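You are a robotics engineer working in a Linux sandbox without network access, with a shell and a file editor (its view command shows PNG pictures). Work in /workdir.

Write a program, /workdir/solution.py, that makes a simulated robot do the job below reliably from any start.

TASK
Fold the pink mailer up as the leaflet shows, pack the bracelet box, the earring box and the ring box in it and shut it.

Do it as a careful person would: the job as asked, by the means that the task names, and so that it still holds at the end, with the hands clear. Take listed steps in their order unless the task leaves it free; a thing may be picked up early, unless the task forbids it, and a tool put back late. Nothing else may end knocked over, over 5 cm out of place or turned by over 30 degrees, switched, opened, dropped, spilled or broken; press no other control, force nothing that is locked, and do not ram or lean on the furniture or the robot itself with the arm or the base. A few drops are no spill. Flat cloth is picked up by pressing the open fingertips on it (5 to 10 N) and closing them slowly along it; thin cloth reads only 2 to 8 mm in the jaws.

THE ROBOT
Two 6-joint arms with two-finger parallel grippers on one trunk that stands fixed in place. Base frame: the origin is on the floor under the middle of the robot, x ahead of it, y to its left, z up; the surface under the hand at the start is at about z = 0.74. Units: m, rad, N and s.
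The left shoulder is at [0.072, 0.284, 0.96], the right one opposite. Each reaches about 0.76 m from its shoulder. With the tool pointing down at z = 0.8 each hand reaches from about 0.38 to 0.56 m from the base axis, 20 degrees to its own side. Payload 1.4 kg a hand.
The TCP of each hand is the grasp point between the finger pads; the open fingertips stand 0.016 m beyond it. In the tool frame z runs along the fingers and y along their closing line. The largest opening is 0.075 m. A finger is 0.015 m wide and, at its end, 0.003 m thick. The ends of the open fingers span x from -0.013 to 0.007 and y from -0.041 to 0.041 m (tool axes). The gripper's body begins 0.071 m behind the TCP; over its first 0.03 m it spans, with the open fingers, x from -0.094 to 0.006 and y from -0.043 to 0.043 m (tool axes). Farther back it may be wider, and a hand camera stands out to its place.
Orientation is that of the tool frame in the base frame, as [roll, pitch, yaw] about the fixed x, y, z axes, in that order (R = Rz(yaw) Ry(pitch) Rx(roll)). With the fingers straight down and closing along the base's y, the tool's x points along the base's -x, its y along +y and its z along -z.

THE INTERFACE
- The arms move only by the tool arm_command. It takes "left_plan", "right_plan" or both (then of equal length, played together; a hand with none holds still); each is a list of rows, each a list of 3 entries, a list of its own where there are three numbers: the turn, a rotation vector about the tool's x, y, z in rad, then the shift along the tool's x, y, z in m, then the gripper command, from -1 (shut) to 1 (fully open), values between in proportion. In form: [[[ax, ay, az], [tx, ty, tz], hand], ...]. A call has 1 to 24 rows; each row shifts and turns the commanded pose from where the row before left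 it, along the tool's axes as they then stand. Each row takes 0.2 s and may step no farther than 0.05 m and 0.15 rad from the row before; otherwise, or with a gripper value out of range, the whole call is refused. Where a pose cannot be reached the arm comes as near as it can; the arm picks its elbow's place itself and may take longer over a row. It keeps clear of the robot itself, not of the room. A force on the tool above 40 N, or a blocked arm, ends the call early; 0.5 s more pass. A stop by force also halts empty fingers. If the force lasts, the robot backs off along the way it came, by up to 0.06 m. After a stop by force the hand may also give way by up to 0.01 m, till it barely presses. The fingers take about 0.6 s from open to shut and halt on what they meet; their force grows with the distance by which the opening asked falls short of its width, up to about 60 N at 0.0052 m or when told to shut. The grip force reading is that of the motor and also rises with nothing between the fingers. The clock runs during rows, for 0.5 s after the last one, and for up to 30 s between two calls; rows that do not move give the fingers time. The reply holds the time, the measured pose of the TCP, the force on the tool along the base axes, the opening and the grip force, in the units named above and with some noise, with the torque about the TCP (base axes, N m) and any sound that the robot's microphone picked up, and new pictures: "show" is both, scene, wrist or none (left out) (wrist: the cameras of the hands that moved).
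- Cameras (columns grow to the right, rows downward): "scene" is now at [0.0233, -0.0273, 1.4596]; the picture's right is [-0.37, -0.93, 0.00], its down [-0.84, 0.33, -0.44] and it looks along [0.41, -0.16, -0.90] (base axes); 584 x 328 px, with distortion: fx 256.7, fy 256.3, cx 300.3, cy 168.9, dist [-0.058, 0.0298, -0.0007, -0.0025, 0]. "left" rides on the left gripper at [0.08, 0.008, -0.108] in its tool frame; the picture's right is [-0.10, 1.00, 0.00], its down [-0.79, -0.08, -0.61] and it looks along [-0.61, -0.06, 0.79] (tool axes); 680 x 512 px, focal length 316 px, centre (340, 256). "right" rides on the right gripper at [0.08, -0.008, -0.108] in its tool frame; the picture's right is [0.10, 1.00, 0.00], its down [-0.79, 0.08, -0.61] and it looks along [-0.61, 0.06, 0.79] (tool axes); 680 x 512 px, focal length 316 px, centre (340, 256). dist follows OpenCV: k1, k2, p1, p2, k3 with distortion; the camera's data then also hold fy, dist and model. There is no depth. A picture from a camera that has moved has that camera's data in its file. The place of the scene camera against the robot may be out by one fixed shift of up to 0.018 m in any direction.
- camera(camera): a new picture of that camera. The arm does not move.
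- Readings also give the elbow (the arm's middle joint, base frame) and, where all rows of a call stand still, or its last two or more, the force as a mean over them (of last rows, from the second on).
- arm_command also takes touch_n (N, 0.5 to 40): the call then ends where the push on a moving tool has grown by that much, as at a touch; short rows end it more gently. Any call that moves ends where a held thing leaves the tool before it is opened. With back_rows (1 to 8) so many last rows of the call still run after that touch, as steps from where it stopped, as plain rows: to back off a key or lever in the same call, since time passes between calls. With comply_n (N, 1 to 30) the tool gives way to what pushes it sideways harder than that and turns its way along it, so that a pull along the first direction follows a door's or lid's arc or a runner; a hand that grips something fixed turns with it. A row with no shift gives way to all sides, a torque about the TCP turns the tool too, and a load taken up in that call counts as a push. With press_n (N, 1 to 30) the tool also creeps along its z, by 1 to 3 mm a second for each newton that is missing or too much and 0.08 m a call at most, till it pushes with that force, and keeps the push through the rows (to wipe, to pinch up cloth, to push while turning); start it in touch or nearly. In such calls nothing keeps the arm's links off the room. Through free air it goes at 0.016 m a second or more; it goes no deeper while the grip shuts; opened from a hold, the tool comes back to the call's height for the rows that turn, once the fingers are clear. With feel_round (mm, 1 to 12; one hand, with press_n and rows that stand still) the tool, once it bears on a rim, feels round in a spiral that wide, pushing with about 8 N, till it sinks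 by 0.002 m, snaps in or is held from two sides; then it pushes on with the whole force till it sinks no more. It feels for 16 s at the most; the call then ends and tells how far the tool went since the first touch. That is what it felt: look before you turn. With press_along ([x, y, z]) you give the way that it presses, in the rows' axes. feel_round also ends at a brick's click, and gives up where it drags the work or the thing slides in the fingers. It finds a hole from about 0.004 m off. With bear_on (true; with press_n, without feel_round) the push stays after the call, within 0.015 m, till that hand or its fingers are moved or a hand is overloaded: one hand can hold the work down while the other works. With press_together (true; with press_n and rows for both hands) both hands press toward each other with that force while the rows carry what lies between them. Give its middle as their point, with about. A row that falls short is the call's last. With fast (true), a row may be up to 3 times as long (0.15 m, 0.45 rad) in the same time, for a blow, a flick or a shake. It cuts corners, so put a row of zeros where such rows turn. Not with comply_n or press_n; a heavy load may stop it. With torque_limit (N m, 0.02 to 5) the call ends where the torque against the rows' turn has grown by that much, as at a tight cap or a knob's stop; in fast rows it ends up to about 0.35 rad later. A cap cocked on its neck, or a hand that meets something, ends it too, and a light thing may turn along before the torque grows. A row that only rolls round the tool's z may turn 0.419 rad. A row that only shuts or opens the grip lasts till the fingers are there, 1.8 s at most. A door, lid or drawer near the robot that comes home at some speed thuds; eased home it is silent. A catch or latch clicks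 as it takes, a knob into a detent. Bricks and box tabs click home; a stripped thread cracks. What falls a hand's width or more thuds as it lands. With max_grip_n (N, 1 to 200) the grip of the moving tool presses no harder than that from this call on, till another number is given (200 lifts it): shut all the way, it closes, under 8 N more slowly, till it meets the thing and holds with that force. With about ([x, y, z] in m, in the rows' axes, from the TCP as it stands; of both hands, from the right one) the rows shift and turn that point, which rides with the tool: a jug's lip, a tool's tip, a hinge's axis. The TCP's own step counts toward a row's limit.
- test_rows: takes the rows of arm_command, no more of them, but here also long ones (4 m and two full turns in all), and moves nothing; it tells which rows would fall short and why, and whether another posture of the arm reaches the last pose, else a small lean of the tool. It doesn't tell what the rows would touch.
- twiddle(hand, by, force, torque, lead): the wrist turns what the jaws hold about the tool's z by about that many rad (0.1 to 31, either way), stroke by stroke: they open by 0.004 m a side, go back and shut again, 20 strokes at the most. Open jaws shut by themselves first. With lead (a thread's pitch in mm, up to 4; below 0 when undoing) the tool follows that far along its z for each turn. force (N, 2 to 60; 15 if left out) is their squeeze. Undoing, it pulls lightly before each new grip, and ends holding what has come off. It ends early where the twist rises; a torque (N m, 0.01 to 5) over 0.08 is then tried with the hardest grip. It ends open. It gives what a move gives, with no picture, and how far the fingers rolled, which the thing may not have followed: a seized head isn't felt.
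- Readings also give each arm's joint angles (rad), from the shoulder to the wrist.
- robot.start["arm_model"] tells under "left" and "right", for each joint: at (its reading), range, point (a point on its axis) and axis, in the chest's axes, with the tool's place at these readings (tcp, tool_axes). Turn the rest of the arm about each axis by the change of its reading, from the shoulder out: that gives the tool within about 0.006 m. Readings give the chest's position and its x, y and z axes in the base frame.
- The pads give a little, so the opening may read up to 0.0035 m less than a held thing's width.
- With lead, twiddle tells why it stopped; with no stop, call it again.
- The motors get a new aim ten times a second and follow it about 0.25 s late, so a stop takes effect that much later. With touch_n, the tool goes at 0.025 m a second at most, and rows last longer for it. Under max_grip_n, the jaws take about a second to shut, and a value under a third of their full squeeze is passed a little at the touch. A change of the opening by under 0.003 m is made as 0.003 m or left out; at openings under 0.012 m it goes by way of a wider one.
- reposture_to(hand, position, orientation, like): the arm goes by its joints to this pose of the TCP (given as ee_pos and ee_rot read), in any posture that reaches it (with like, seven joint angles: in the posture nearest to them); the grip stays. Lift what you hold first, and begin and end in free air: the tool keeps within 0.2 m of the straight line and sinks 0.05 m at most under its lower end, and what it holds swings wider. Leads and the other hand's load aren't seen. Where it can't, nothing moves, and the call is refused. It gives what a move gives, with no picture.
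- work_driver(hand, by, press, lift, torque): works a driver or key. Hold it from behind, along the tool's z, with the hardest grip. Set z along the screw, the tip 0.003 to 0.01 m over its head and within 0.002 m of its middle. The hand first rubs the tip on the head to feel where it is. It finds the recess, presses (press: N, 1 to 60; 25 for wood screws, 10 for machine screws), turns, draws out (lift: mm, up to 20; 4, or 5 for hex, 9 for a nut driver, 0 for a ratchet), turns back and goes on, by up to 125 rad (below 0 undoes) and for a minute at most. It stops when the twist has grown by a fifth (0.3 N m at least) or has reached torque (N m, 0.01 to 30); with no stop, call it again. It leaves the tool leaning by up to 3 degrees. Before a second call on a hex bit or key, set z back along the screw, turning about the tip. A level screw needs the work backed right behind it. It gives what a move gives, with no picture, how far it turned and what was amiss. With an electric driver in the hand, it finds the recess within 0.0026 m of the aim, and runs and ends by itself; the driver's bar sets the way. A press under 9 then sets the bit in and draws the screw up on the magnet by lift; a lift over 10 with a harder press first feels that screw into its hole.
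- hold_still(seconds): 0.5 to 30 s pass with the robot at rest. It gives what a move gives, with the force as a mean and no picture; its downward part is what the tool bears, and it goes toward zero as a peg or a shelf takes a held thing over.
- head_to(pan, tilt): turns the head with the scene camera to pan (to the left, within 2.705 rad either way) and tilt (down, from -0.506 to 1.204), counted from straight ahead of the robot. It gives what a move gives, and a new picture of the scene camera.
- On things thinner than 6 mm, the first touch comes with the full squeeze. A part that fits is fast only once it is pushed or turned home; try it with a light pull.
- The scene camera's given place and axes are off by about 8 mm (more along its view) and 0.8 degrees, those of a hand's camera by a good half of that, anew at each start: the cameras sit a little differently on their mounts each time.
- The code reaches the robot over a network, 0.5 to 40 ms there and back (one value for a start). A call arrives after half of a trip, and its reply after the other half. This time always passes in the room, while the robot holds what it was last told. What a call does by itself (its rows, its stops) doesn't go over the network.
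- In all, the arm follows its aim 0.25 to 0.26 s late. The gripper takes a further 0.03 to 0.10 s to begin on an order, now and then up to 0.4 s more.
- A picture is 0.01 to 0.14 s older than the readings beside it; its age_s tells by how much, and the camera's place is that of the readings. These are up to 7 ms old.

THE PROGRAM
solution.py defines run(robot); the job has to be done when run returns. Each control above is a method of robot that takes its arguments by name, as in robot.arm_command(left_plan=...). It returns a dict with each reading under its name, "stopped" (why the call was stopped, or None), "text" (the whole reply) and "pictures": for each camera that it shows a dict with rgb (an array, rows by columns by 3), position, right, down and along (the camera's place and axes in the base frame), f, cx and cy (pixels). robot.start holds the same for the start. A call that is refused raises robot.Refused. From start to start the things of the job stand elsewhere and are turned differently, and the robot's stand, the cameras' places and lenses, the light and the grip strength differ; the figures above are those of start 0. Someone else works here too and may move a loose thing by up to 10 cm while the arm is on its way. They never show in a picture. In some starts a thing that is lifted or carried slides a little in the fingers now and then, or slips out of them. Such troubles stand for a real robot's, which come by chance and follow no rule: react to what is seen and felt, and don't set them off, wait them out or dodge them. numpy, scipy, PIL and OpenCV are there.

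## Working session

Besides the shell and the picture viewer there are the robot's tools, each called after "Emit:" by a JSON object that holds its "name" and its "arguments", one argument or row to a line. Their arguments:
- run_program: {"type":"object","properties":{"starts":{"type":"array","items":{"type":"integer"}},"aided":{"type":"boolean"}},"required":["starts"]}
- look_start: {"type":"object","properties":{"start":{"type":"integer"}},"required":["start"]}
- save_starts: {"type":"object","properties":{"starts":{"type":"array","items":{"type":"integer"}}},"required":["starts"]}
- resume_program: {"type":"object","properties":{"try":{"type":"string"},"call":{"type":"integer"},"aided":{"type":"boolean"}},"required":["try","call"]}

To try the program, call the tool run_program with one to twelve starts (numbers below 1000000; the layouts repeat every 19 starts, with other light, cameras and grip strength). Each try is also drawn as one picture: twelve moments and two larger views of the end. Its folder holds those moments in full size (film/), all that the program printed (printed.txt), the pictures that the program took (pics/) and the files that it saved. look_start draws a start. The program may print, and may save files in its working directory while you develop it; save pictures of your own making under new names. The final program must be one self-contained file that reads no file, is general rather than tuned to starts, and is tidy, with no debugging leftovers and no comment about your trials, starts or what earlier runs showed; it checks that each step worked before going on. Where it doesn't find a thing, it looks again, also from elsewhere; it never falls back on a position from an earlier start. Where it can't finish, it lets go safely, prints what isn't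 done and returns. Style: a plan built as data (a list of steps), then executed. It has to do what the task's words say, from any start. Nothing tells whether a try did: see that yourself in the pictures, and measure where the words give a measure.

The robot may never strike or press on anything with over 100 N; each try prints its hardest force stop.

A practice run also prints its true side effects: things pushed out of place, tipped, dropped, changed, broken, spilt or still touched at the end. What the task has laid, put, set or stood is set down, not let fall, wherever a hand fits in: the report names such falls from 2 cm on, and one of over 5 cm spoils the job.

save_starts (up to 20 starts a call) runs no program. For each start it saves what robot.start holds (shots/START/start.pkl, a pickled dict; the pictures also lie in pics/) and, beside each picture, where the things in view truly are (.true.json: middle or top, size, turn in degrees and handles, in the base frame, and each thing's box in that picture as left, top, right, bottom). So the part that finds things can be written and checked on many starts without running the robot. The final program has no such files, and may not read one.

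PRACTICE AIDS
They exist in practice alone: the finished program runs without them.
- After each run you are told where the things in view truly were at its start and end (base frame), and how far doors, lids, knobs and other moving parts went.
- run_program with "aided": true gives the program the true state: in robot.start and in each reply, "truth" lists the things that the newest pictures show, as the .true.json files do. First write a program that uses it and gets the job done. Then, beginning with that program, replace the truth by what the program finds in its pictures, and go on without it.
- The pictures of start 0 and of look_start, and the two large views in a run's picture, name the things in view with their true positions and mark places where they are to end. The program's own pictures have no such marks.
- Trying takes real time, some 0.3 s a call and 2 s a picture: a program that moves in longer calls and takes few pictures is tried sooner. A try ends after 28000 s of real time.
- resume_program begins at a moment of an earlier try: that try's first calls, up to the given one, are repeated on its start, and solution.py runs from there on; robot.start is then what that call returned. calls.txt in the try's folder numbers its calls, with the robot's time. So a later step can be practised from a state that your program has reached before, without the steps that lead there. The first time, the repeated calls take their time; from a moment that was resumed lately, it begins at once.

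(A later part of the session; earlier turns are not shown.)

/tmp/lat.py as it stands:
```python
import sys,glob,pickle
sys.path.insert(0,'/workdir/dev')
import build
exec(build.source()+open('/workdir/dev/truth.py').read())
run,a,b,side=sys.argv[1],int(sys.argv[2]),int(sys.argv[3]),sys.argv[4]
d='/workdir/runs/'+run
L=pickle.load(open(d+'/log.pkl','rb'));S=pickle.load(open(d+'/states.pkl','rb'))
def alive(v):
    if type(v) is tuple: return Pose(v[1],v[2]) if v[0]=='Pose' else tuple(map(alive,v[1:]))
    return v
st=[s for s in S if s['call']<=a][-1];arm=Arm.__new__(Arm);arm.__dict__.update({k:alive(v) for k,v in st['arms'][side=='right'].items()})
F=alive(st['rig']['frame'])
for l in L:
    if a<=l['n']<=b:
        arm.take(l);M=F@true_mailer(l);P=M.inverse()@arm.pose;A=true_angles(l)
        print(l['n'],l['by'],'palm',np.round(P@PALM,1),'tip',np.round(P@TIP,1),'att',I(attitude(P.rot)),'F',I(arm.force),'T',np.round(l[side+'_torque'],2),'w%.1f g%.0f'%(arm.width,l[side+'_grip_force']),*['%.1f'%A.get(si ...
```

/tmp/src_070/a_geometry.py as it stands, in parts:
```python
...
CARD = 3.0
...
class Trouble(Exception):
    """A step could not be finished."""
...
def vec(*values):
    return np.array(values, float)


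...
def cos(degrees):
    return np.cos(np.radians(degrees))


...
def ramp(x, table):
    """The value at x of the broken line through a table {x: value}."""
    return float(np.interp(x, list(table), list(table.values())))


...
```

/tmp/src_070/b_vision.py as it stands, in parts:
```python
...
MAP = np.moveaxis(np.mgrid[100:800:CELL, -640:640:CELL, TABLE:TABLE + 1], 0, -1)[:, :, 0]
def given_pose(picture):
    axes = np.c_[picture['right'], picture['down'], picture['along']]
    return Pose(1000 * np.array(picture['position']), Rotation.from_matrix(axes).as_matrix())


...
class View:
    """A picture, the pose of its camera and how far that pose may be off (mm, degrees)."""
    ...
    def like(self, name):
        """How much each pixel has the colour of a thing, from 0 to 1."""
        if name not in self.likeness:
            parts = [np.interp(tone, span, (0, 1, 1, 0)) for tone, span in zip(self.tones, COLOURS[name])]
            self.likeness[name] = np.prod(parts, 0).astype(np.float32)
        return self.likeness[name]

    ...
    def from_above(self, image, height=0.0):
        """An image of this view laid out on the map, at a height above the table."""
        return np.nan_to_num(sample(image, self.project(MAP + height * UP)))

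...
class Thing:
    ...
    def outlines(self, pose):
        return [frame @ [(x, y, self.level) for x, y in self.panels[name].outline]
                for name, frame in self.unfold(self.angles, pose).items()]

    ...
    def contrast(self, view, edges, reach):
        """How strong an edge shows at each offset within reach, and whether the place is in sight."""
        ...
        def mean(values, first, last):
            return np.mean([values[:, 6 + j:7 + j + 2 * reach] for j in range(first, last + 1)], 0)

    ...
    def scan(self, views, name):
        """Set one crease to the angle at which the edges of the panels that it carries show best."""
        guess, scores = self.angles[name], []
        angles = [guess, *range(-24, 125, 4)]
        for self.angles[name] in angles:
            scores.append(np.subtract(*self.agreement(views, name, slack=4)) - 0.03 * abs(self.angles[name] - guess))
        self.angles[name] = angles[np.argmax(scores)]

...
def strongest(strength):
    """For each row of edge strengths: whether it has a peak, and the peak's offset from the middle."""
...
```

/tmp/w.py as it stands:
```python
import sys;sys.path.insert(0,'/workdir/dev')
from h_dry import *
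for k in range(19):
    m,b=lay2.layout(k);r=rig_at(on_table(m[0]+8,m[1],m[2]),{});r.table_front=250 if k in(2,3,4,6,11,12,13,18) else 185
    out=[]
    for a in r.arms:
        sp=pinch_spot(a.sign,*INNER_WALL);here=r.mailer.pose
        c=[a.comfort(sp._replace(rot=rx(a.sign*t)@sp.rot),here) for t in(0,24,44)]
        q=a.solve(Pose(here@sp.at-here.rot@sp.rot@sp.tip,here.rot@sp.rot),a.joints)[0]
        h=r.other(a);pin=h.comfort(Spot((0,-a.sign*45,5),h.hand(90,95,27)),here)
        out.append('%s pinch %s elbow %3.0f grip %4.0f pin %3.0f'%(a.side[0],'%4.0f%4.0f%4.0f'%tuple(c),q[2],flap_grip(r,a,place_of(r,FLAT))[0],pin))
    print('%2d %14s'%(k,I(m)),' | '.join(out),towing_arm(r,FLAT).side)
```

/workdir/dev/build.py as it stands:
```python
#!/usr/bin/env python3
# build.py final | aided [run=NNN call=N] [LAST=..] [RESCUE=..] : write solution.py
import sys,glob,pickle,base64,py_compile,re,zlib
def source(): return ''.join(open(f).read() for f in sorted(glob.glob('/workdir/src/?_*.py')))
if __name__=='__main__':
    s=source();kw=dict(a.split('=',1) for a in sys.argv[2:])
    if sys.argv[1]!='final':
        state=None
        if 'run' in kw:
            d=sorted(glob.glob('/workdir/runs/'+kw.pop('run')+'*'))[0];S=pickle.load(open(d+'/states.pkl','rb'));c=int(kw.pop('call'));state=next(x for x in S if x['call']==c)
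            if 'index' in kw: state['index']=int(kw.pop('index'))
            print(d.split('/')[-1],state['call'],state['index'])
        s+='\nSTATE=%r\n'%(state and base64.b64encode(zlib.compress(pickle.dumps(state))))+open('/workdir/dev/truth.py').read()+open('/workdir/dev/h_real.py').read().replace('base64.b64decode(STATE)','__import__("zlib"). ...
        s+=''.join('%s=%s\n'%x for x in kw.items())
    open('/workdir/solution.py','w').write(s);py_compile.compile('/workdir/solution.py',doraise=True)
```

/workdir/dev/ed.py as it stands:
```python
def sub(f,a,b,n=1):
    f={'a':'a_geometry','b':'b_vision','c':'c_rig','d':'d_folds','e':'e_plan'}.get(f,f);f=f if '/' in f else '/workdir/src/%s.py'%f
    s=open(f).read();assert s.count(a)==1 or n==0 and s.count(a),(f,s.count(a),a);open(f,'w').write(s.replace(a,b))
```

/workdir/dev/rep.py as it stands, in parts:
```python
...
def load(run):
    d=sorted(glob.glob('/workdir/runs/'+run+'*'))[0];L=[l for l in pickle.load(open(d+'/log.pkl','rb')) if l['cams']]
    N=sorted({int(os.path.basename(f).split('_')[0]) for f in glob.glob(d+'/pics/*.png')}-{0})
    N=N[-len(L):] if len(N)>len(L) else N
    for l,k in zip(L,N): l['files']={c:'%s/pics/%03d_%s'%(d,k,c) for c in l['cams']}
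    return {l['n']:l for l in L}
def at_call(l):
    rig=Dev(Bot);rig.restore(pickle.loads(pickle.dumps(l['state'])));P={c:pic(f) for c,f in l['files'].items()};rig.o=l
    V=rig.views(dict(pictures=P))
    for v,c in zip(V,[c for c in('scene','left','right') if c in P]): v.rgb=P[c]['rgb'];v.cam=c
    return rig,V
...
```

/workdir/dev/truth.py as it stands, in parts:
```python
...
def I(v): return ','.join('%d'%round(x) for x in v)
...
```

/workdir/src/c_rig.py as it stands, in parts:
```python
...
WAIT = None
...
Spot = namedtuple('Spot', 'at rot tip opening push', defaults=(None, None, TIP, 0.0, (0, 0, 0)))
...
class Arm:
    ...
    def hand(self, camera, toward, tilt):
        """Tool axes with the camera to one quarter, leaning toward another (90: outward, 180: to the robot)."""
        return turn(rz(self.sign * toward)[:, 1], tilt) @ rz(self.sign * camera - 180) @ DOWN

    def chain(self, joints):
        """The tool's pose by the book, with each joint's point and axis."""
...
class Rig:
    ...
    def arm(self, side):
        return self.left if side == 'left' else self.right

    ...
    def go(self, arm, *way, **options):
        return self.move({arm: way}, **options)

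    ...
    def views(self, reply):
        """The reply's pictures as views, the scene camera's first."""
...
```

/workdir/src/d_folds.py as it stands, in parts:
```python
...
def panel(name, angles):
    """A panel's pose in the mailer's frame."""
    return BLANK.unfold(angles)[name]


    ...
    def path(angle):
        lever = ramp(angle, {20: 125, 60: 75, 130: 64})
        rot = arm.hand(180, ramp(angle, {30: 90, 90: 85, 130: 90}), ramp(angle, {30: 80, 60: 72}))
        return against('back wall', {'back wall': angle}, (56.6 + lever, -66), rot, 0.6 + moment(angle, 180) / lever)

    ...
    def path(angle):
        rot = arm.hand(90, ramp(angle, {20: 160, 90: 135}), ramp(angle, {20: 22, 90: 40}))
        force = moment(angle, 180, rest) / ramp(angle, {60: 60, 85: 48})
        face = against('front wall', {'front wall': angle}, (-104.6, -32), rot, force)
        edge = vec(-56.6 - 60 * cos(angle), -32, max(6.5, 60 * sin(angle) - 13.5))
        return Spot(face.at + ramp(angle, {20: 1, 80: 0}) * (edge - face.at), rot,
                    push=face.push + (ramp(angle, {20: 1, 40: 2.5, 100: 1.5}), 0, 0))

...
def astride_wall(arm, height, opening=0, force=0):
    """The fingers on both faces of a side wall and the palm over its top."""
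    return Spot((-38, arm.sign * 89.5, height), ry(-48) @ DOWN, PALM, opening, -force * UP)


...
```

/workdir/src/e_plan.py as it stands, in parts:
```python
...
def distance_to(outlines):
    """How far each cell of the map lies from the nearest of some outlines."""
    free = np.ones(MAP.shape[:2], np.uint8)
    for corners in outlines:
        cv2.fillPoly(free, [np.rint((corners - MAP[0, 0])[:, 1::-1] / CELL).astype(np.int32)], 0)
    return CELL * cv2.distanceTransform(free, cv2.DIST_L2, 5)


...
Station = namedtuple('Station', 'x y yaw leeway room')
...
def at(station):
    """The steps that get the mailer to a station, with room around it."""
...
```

```bash
cd /workdir/dev; cat > /tmp/bt.py <<'E'
import sys;sys.path.insert(0,'/workdir/dev')
from rep import *
ims=[]
for run in sys.argv[1:]:
    L=load(run);S=pickle.load(open(sorted(glob.glob('/workdir/runs/'+run+'*'))[0]+'/states.pkl','rb'))[0]
    k=max(k for k in L if k<=S['call']-2 and len(L[k]['cams'])==3);rig,V=at_call(L[k])
    im=np.stack([V[0].from_above(V[0].rgb[...,c].astype(np.float32)) for c in(2,1,0)],-1).astype(np.uint8)
    cs,_=cv2.findContours(S['rig']['bare_table'],cv2.RETR_LIST,cv2.CHAIN_APPROX_NONE);cv2.drawContours(im,cs,-1,(0,255,0),1)
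    r=int((S['rig']['table_front']-100)/2.5);im[r,::3]=(0,0,255);ims.append(im[::-1,::-1])
cv2.imwrite('/tmp/a.png',np.vstack([np.hstack(ims[i:i+2]) for i in range(0,len(ims),2)]))
E
python3 /tmp/bt.py 071_start18 071_start16 071_start4 071_start6 071_start9 071_start1
```

```text
(no output)
```

View /tmp/a.png

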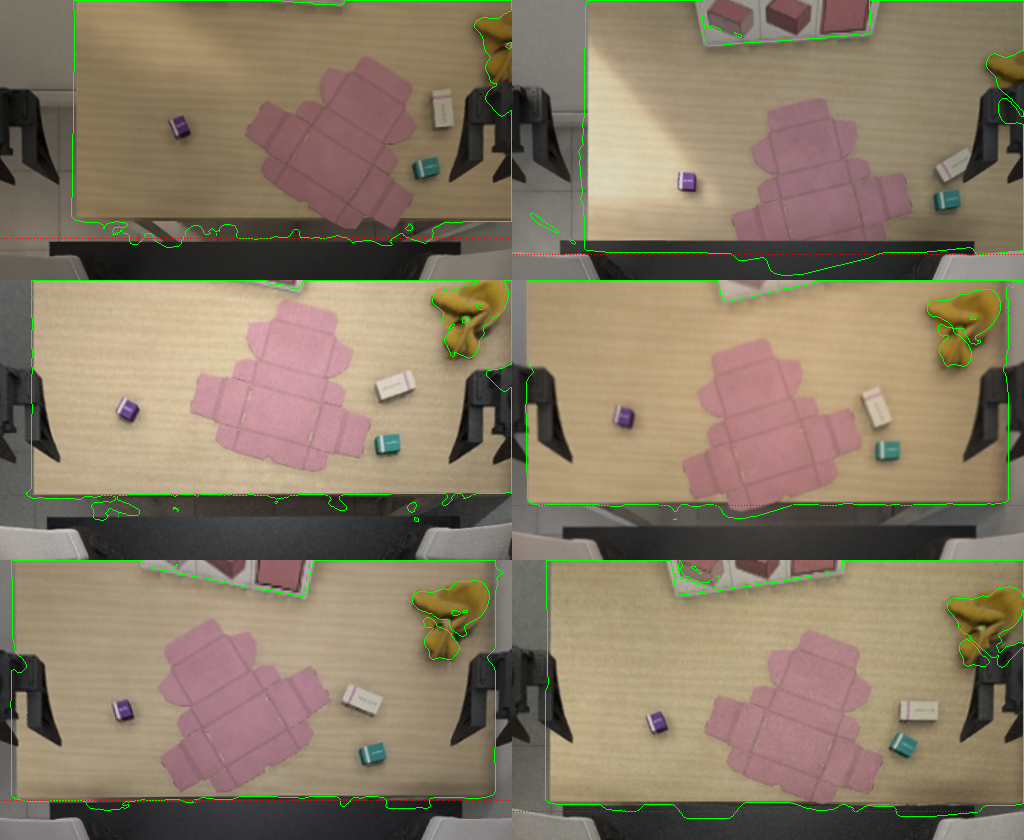

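```bash
cd /workdir/dev; cat > /tmp/tf.py <<'E'
import sys;sys.path.insert(0,'/workdir/dev')
from rep import *
def front(view):
    light=np.median(view.from_above(view.tones[0])[:100,136:376],1)
    rise=light[4:]-light[:-4]
    return light,rise
for k in range(19):
    st=pickle.load(open('/workdir/shots/%d/start.pkl'%k,'rb'));p=st['pictures']['scene'];v=View(p,given_pose(p),(1,1));l,r=front(v)
    i=np.nonzero(r>.15)[0].max();print(k,MAP[i,0,0],np.round(r[max(0,i-6):i+3],2),'max after %.2f'%r[i+3:].max())
for run in sorted(glob.glob('/workdir/runs/0[67]*/states.pkl')):
    run=run.split('/')[3]
    try:
        L=load(run);S=pickle.load(open('/workdir/runs/'+run+'/states.pkl','rb'))[0];k=max(k for k in L if k<=19 and len(L[k]['cams'])==3);rig,V=at_call(L[k])
    except Exception as e: continue
    l,r=front(V[0]);i=np.nonzero(r>.15)[0].max();print(run,MAP[i,0,0],S['rig']['table_front'],I(alive(S['rig']['frame'])@vec(250,0,740)),np.round(r[max(0,i-6):i+3],2),'max after %.2f'%r[i+3:].max())
E
python3 /tmp/tf.py
```

```text
0 187.5 [ 0.   0.2  0.5  0.7  0.7  0.5  0.2  0.  -0. ] max after 0.03
1 195.0 [0.2 0.3 0.4 0.5 0.6 0.4 0.2 0.1 0. ] max after 0.06
2 250.0 [-0.1  0.   0.3  0.6  0.8  0.7  0.4  0.1  0. ] max after 0.07
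3 250.0 [-0.  -0.  -0.1  0.2  0.3  0.3  0.3  0.1  0.1] max after 0.04
4 260.0 [-0.1  0.3  0.7  1.   1.   0.8  0.4  0.2  0.1] max after 0.07
5 197.5 [0.  0.1 0.4 0.7 0.8 0.7 0.4 0.1 0. ] max after 0.04
6 255.0 [0.  0.1 0.2 0.4 0.5 0.5 0.3 0.1 0.1] max after 0.04
7 195.0 [ 0.   0.2  0.5  0.8  0.8  0.6  0.3  0.1 -0. ] max after 0.03
8 190.0 [ 0.1  0.2  0.4  0.6  0.7  0.5  0.3  0.1 -0. ] max after 0.05
9 182.5 [ 0.1 -0.1  0.   0.4  0.6  0.7  0.4  0.1  0. ] max after 0.05
10 205.0 [-0.1  0.2  0.6  0.9  0.8  0.6  0.2  0.1  0. ] max after 0.08
11 255.0 [ 0.1  0.1  0.3  0.5  0.5  0.5  0.2  0.  -0. ] max after 0.03
12 237.5 [-0.1  0.1  0.4  0.6  0.7  0.6  0.3  0.1  0.1] max after 0.05
13 192.5 [0.1 0.2 0.3 0.5 0.6 0.5 0.3 0.1 0. ] max after 0.04
14 182.5 [ 0.1  0.4  0.8  0.9  0.8  0.5  0.2  0.  -0. ] max after 0.04
15 205.0 [0.2 0.3 0.5 0.6 0.5 0.4 0.2 0.  0. ] max after 0.04
16 190.0 [0.  0.1 0.4 0.6 0.7 0.6 0.3 0.1 0. ] max after 0.04
17 185.0 [ 0.   0.2  0.5  0.7  0.7  0.5  0.2  0.1 -0. ] max after 0.04
18 257.5 [0.  0.  0.2 0.3 0.4 0.4 0.3 0.1 0.1] max after 0.04
068_start1 195.0 170.0 245,-1,740 [0.1 0.2 0.4 0.5 0.6 0.6 0.3 0.1 0.1] max after 0.07
068_start15 210.0 205.0 261,-3,740 [0.2 0.2 0.4 0.5 0.6 0.5 0.3 0.1 0. ] max after 0.08
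068_start4 265.0 260.0 265,4,740 [0.1 0.4 0.8 1.  0.9 0.6 0.2 0.1 0.1] max after 0.09
068_start6 242.5 235.0 244,-6,740 [-0.   0.   0.2  0.4  0.5  0.4  0.3  0.1  0. ] max after 0.06
068_start9 207.5 195.0 259,3,740 [ 0.1 -0.   0.2  0.4  0.6  0.6  0.4  0.2  0. ] max after 0.07
069_start15 210.0 205.0 262,-3,740 [0.1 0.2 0.3 0.5 0.6 0.6 0.4 0.1 0. ] max after 0.08
069_start6 242.5 235.0 244,-6,740 [0.  0.  0.1 0.3 0.4 0.4 0.3 0.1 0. ] max after 0.07
070_start1 195.0 170.0 245,-2,740 [0.1 0.2 0.4 0.5 0.6 0.6 0.3 0.1 0.1] max after 0.06
070_start15 210.0 205.0 261,-3,740 [0.1 0.2 0.4 0.6 0.6 0.5 0.4 0.1 0. ] max after 0.07
070_start16 197.5 162.5 257,-1,740 [0.  0.2 0.5 0.7 0.7 0.5 0.2 0.  0. ] max after 0.04
070_start18 252.5 202.5 254,-1,740 [ 0.  -0.   0.1  0.2  0.3  0.4  0.3  0.2  0.1] max after 0.05
070_start4 265.0 260.0 265,5,740 [-0.1  0.3  0.8  1.   0.9  0.6  0.2  0.1  0.1] max after 0.08
070_start6 242.5 235.0 244,-6,740 [-0.   0.   0.2  0.4  0.5  0.4  0.3  0.1  0. ] max after 0.06
071_start1 195.0 170.0 245,-1,740 [0.2 0.3 0.5 0.6 0.6 0.5 0.2 0.1 0. ] max after 0.06
071_start16 197.5 162.5 257,-1,740 [0.  0.2 0.5 0.7 0.7 0.5 0.2 0.1 0. ] max after 0.04
071_start18 252.5 202.5 254,-1,740 [0.  0.  0.1 0.2 0.3 0.3 0.2 0.1 0. ] max after 0.04
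071_start4 265.0 260.0 265,4,740 [0.1 0.4 0.8 1.  0.9 0.6 0.2 0.1 0.1] max after 0.09
071_start6 242.5 235.0 244,-6,740 [-0.   0.   0.1  0.3  0.5  0.4  0.3  0.1  0. ] max after 0.06
071_start9 207.5 197.5 259,3,740 [ 0.1 -0.   0.1  0.4  0.6  0.6  0.4  0.2  0. ] max after 0.07
```

```bash
cd /workdir/dev; cat ed.py; cat h_dry.py; cat > /tmp/e1.py <<'E'
import sys;sys.path.insert(0,'/workdir/dev')
from ed import sub
# keep-out is judged by the book
sub('c',"""        corners = goal @ [(109, 0, -118), (6, 47, -62), (6, -47, -62), (-94, 47, -62), (-94, -47, -62)]
""","""        corners = self.chain(joints)[0] @ [(109, 0, -118), (6, 47, -62), (6, -47, -62), (-94, 47, -62), (-94, -47, -62)]
""")
# edges against the dark floor count
sub('b',"""    def contrast(self, view, edges, reach):
        \"\"\"How strong an edge shows at each offset within reach, and whether the place is in sight.\"\"\"""",
"""    def contrast(self, view, edges, reach, wary=False):
        \"\"\"How strong an edge shows at each offset within reach, and whether the place is in sight.

        When wary, edges against something dark are passed over: they may be the rim of a hand.
        \"\"\"""")
sub('b',"covered = (mean(light, 4, 6) < -0.9) & (mean(own, 4, 6) < 0.5)","covered = wary & (mean(light, 4, 6) < -0.9) & (mean(own, 4, 6) < 0.5)")
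sub('b',"strongest(self.contrast(view, edges, span)[0])","strongest(self.contrast(view, edges, span, wary=reach > 3)[0])")
sub('c',"""            for name in unsure:
                mailer.scan(views, name)
""","""            for name in unsure:
                if 'wall top' not in name:
                    mailer.scan(views, name)
""")
# the table's front edge
sub('e',"""    bare = np.max([view.from_above(view.like('table')) for view in views], 0) > 0.5
    bare |= distance_to([corners for thing in (mailer, *rig.boxes.values()) for corners in thing.outlines(thing.pose)]) < 20
    rig.bare_table = cv2.medianBlur(bare.astype(np.uint8), 7)
    rig.table_front = MAP[(rig.bare_table.mean(1) > 0.3).argmax(), 0, 0]
""","""    outlines = [corners for thing in (mailer, *rig.boxes.values()) for corners in thing.outlines(thing.pose)]
    bare = np.max([view.from_above(view.like('table')) for view in views], 0) > 0.5
    rig.table_front = views[0].table_front()
    bare = (bare | (distance_to(outlines) < 20)) & (MAP[..., 0] > rig.table_front)
    rig.bare_table = cv2.medianBlur(bare.astype(np.uint8), 7)
""")
sub('b',"""    def pixels(self, length, at):""","""    def table_front(self):
        \"\"\"The x of the table's front edge: the last place near the robot where the tone changes all across.\"\"\"
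        tones = np.median([self.from_above(tone)[:90, 136:376] for tone in self.tones[:2]], 2)
        changes = np.linalg.norm(tones[:, 4:] - tones[:, :-4], axis=0) > 0.17
        return MAP[np.flatnonzero(changes).max(initial=0), 0, 0]

    def pixels(self, length, at):""")
sub('e',"max(station.x, min(rig.table_front + 105, 350))","max(station.x, rig.table_front + 100)")
sub('e',"FLAT = Station(322, -30, -11, (15, 25, 6.5)","FLAT = Station(322, -30, -11, (14, 25, 6.5)")
sub('e',"(MAP[..., 0] < 520)","(MAP[..., 0] < 500)")
# grips of the flap
sub('d',"""    for swing in (0, -15, 15, 30):
        grip = Spot(panel(f'{side} inner wall', angles) @ (0, arm.sign * 200, CARD / 2),""","""    for x, swing in product((0, 36), (0, -15, 15, 30)):
        grip = Spot(panel(f'{side} inner wall', angles) @ (x, arm.sign * 200, CARD / 2),""")
sub('d',"grips.append((min(ease, 10) - abs(swing) / 10, grip))","grips.append((min(ease, 12) - abs(swing) / 10 - x / 20, grip))")
sub('d',"return Spot((0, s * (edge + out), 6 + up)","return Spot((grip.at[0], s * (edge + out), 6 + up)")
sub('e',"[(-30, 40, s * 150, s * 255)]","[(-30, 70, s * 150, s * 255)]")
# rolling
sub('d',"s * ramp(angle, {30: 211, 100: 205})),","s * 205),")
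sub('d',"Spot((-6, s * 210, 5), push=(0, -s, 0)), step=15)","Spot((-6, s * (161 + 45 * cos(first)), 5), push=(0, -s, 0)), step=15)")
sub('d',"""    rig.go(arm, astride_wall(arm, 71, None), astride_wall(arm, 71), WAIT, WAIT, WAIT, max_grip_n=30)
""","""    rig.go(arm, astride_wall(arm, 71, None), astride_wall(arm, 71), WAIT, WAIT, WAIT, max_grip_n=55)
    if arm.width < 6.5:
        raise Trouble(f'the {arm.side} wall is not between the fingers')
""")
E
python3 /tmp/e1.py; python3 /tmp/w.py
```

```text
def sub(f,a,b,n=1):
    f={'a':'a_geometry','b':'b_vision','c':'c_rig','d':'d_folds','e':'e_plan'}.get(f,f);f=f if '/' in f else '/workdir/src/%s.py'%f
    s=open(f).read();assert s.count(a)==1 or n==0 and s.count(a),(f,s.count(a),a);open(f,'w').write(s.replace(a,b))
#!/usr/bin/env python3
import sys,os,time,pickle,numpy as np
import build,lay2
G={'__name__':'sol'};exec(compile(build.source()+open('/workdir/dev/truth.py').read(),'sol','exec'),G);globals().update({k:v for k,v in G.items() if k[0]!='_'})
class Bot:
    start=pickle.load(open('/workdir/shots/13/start.pkl','rb'))
    class Refused(Exception): pass
CORN=np.array([(x,y,z) for x in(-94,6) for y in(-47,47) for z in(-85,-62)]+[(0,0,16)],float)
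CAM=np.array([(x,y,z) for x in(-21,21) for y in(-21,21) for z in(-21,21)],float)@ry(-37).T+(88,0,-118)
class Dry(Rig):
    def reset(s): s.gap=0;s.margin=99;s.room=99;s.which=''
    def call(s,name,**k): return dict(stopped=None,text='',pictures={})
    def approach(s,arm,spot): s.go(arm,spot)
    def move(s,ways,frame=None,step=30,twist=7,**k):
        for a in ways:
            def solve(goal,joints,a=a):
                q,gap=Arm.solve(a,goal,joints);m=np.minimum(q-a.limits[:,0],a.limits[:,1]-q);s.gap=max(s.gap,gap)
                if m.min()<s.margin: s.margin=m.min();s.which=a.side[0]+str(m.argmin());f=sys._getframe(3);s.line=(f if f.f_code.co_name!='go' else f.f_back).f_lineno
                b=a.chain(q)[0];w=b@CORN;c=b@CAM;s.room=min(s.room,np.maximum(w[:,0]-184,w[:,2]-890).min(),np.maximum(c[:,0]-156,c[:,2]-845).min());a.last=q
                return q,min(gap,24)
            a.solve=solve;a.last=a.joints
        rows,aims=s.interpolate(ways,frame or s.mailer.pose,max(step,25),max(twist,7))
        for a in ways:
            del a.solve;a.told,a.opening=rows[a][-1];a.read=a.told;a.joints=a.last;a.aim=aims[a];a.width=60
def rig_at(pose,angles):
    r=Dry(Bot);r.reset()
    for a in r.arms: a.errors[6]=10
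    r.mailer.pose=pose;r.mailer.angles.update(angles);r.stand_by(*r.arms);r.reset();return r
G['press']=lambda rig,arm,spot,force:(rig.go(arm,spot),spot.at-5*UP)[1]
A0={};A1={'right inner wall':18,'left inner wall':18,'right lid wing':16};A2={**A1,'front wall':22};A3={**A2,'back wall':74,'lid':-14};A4={**A3,'front wall':83}
A5={**A4,**finished_side('right'),'back wall':86};A6={**A5,**finished_side('left')};A7={**A6,'right lid wing':92,'tuck flap':58}
STEPS={'lipR':(lambda r:lift_inner_wall(r,'right'),A0,0),'lipL':(lambda r:lift_inner_wall(r,'left'),A0,0),'wing':(lift_wing,A0,0),'crease':(crease_front_wall,A1,0),'bcrease':(crease_back_wall,A2,0),'back':(raise_back_wall,{**A2,'back wall':27},0),
 'towL':(lambda r:slide_by_flap(r,r.left,r.mailer.pose),A1,0),'towR':(lambda r:slide_by_flap(r,r.right,r.mailer.pose),A1,0),
 'front':(raise_front_wall,A3,1),'Rbe':(lambda r:fold_back_ear(r,'right'),A4,1),'Lbe':(lambda r:fold_back_ear(r,'left'),A4,1),'Rfe':(lambda r:fold_front_ear(r,'right'),A4,1),'Lfe':(lambda r:fold_front_ear(r,'left'),A4,1),
 'sideR':(lambda r:roll_side(r,'right'),A4,1),'sideL':(lambda r:roll_side(r,'left'),A5,1),'Rw':(crease_right_wing,A6,2),'tuck':(crease_tuck_flap,A6,2),'shut':(shut_lid,A7,2)}
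def trial(name,x,y,yaw):
    f,A,_=STEPS[name];r=rig_at(on_table(x,y,yaw),A);f(r);return '%3s%4.0f%s%4.0f @%d'%('g%d'%r.gap if r.gap>1 else '',r.margin,r.which,r.room,r.line)
if __name__=='__main__':
    group=int(sys.argv[1]);poses=eval(sys.argv[2]);names=[n for n in STEPS if STEPS[n][2]==group] if group>=0 else sys.argv[3].split()
    print(' '*14+''.join('%14s'%n for n in names))
    for p in poses: print('%14s'%I(p)+''.join(' '+trial(n,*p) for n in names),flush=True)
 0   290,-159,-19 l pinch   42  18 -17 elbow  83 grip   12 pin  18 | r pinch   11  14   1 elbow 148 grip   -4 pin  57 left
 1    341,-65,-21 l pinch   43  31  12 elbow  84 grip   12 pin  37 | r pinch   15  35  21 elbow 138 grip    9 pin  52 left
 2      464,28,27 l pinch   55  25 -10 elbow 109 grip   12 pin  31 | r pinch  -11   4  -1 elbow   6 grip    7 pin  69 left
 3     363,-55,23 l pinch   32  28  -2 elbow 124 grip   10 pin  32 | r pinch   45  47  42 elbow  89 grip    9 pin  61 left
 4    443,-67,-15 l pinch   25   1 -20 elbow  48 grip   10 pin  64 | r pinch   53  33   8 elbow 106 grip   12 pin  49 right
 5    308,-196,16 l pinch   14  11 -41 elbow 104 grip    9 pin  15 | r pinch   57  51  44 elbow 114 grip   -3 pin  53 left
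 6      369,-6,17 l pinch   52  34   7 elbow 123 grip   12 pin  46 | r pinch   46  39  25 elbow  90 grip   12 pin  54 right
 7     356,71,-17 l pinch   50  49  41 elbow  99 grip   10 pin  64 | r pinch   40  27  -6 elbow 119 grip   10 pin  37 right
 8    277,-49,-10 l pinch   47  36  16 elbow 117 grip   12 pin  29 | r pinch   11  14  -1 elbow 144 grip    9 pin  43 left
 9      367,22,31 l pinch   20  36  10 elbow 137 grip    4 pin  33 | r pinch   35  36  29 elbow  68 grip   -3 pin  46 left
10    395,-130,22 l pinch   52  13 -37 elbow 103 grip   12 pin  19 | r pinch   42  52  44 elbow  82 grip  -12 pin  70 left
11     450,103,-3 l pinch   42  37  24 elbow  83 grip   10 pin  59 | r pinch   36  -1 -40 elbow  71 grip   12 pin  43 left
12     420,-23,15 l pinch   53  25  -7 elbow 106 grip   12 pin  42 | r pinch   38  33  20 elbow  75 grip    9 pin  70 left
13       421,5,-7 l pinch   43  30  10 elbow  84 grip   12 pin  69 | r pinch   50  28   1 elbow  99 grip   12 pin  54 right
14     262,-155,6 l pinch   13  17 -16 elbow 115 grip    9 pin  23 | r pinch   18  14   6 elbow 136 grip   10 pin  20 left
15      319,62,16 l pinch   11  21  24 elbow 140 grip    9 pin  60 | r pinch   49  34  12 elbow  98 grip   10 pin  34 right
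16    258,-134,14 l pinch   11  16  -7 elbow 125 grip   -7 pin  24 | r pinch   43  29  17 elbow 131 grip   10 pin   5 right
17     325,25,-35 l pinch   44  50  44 elbow  86 grip   10 pin  47 | r pinch    0  16   9 elbow 143 grip   -9 pin  26 left
18   380,-184,-33 l pinch  -24 -34 -34 elbow   5 grip   10 pin  33 | r pinch   29  49  28 elbow 137 grip    7 pin  26 right
```

```bash
cd /workdir; for a in "071_start1 224 234 right" "071_start6 256 263 right" "071_start16 231 238 right"; do echo $a; python3 /tmp/lat.py $a | cut -c1-190; done
```

```text
071_start1 224 234 right
224 back_wall_upright palm [ -39.8 -106.5  123.5] tip [  5.2 -82.8  64. ] att 20,-31,-6 F 0,0,2 T [0.  0.1 0.1] w66.5 g0 90.3 13.9 70.0 b92
225 roll_over palm [-42.7 -85.8  81.7] tip [ 19.4 -81.9  34.2] att 4,-48,-3 F -1,0,7 T [0.1 0.1 0.1] w35.0 g1 90.0 12.1 131.5 b92
226 roll_over palm [-39.  -87.5  74. ] tip [ 23.9 -89.   27.5] att -1,-49,-1 F -6,-4,7 T [-0.   0.1  0.1] w8.4 g32 90.5 56.1 123.1 b92
227 back_wall_upright palm [-38.9 -88.5  74. ] tip [ 24.  -89.3  27.6] att -1,-49,-1 F -3,-3,5 T [-0.  -0.   0.1] w8.4 g32 90.5 57.9 121.5 b91
228 back_wall_upright palm [-38.8 -88.8  73.9] tip [ 24.1 -89.5  27.5] att -1,-49,-1 F -4,-2,4 T [-0. -0.  0.] w8.4 g32 90.5 58.0 121.4 b91
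229 latch palm [-37.9 -87.8  70. ] tip [ 25.2 -88.3  23.8] att 0,-49,-1 F -3,-2,6 T [0.  0.1 0. ] w11.0 g3 90.4 55.9 120.4 b81
230 latch palm [-41.9 -87.9  61.4] tip [ 20.8 -88.5  14.5] att 0,-49,-1 F -3,0,23 T [-0.4  1.2  0. ] w11.8 g1 90.2 59.0 117.5 b81
231 latch palm [-44.2 -89.5  59.4] tip [ 18.5 -89.8  12.6] att 0,-49,-1 F -1,0,24 T [-0.4  1.2 -0.1] w11.8 g0 90.0 63.0 114.0 b82
232 latch palm [-41.9 -88.6  64.6] tip [ 23.3 -87.7  21.4] att 1,-52,-1 F -2,-1,9 T [-0.2  0.7 -0. ] w9.1 g7 90.1 65.1 114.7 b82
233 latch palm [-49.1 -90.4  54.5] tip [ 13.5 -89.1   7.5] att 1,-49,-1 F 10,4,25 T [-0.4  1.7  0.1] w9.1 g6 90.1 66.1 113.8 b82
234 latch palm [-49.4 -91.4  53.6] tip [ 13.1 -89.5   6.6] att 2,-49,-1 F 10,5,28 T [-0.4  1.9  0. ] w9.1 g7 90.0 67.9 112.1 b82
071_start6 256 263 right
256 roll_over palm [-41.8 -84.8  81.4] tip [ 20.3 -80.8  33.9] att 4,-48,-3 F -3,-1,4 T [ 0.2 -0.   0.1] w34.2 g1 90.0 10.2 132.0 b92
257 roll_over palm [-42.  -86.6  73.9] tip [ 21.1 -89.4  27.7] att -2,-49,-2 F -3,-2,6 T [-0.1  0.   0.2] w8.7 g28 90.5 54.8 123.8 b92
258 back_wall_upright palm [-42.4 -88.2  73.8] tip [ 20.6 -89.7  27.5] att -1,-49,-1 F -3,-1,4 T [-0.1  0.   0.1] w8.4 g26 90.5 58.1 121.4 b91
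259 back_wall_upright palm [-42.3 -88.2  73.8] tip [ 20.7 -89.7  27.5] att -1,-49,-1 F -2,-2,4 T [-0.1  0.   0. ] w8.4 g26 90.4 58.3 121.2 b91
260 latch palm [-41.1 -87.6  69.7] tip [ 22.  -88.3  23.4] att -1,-49,-1 F -2,-2,6 T [-0.1 -0.   0. ] w11.0 g2 90.4 56.0 120.4 b81
261 latch palm [-45. -90.  61.] tip [ 18.1 -91.   14.8] att -1,-49,-1 F -2,0,24 T [-0.4  1.1 -0.2] w11.6 g1 90.2 59.4 117.3 b82
262 latch palm [-46.8 -91.1  58.3] tip [ 16.  -92.5  11.8] att -1,-49,-1 F 0,2,25 T [-0.3  1.3 -0.1] w11.6 g0 90.0 63.9 113.2 b82
263 latch palm [-48.1 -92.4  56.3] tip [ 14.9 -93.6  10. ] att -1,-49,-1 F 0,1,25 T [-0.2  1.2  0. ] w8.7 g27 90.1 66.3 113.6 b82
071_start16 231 238 right
231 roll_over palm [-45.3 -88.   81.1] tip [ 16.8 -84.1  33.7] att 4,-48,-3 F -1,2,4 T [ 0.1 -0.  -0. ] w35.0 g1 89.5 22.1 124.2 b92
232 roll_over palm [-40.3 -90.5  73. ] tip [ 22.4 -90.4  26.1] att 0,-49,0 F 0,1,4 T [-0.2  0.  -0. ] w8.7 g33 90.5 54.0 124.4 b92
233 back_wall_upright palm [-40.4 -90.7  72.9] tip [ 22.2 -90.7  26.1] att 0,-49,0 F -1,-2,5 T [0. 0. 0.] w8.4 g32 90.5 57.7 121.8 b91
234 back_wall_upright palm [-40.4 -90.7  72.9] tip [ 22.2 -90.7  26.1] att 0,-49,0 F -1,-1,4 T [-0.   0.1  0. ] w8.4 g32 90.5 57.8 121.6 b91
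235 latch palm [-40.4 -88.1  68.8] tip [ 22.6 -88.5  22.4] att 0,-49,0 F -3,-2,5 T [0.1 0.  0. ] w11.8 g3 90.4 54.8 120.8 b81
236 latch palm [-45.4 -90.6  61.2] tip [ 17.3 -90.8  14.3] att 0,-49,0 F -3,-1,26 T [-0.3  1.3 -0. ] w11.5 g1 90.1 60.6 116.3 b82
237 latch palm [-47.2 -91.1  58.8] tip [ 15.4 -91.6  11.8] att 0,-49,0 F -1,0,25 T [-0.2  1.3 -0. ] w11.5 g1 90.0 64.9 112.4 b82
238 latch palm [-43.8 -90.1  65.2] tip [ 21.4 -89.9  22. ] att 0,-52,-1 F 0,-1,7 T [-0.1  0.4  0. ] w9.0 g10 90.1 66.8 113.1 b82
```

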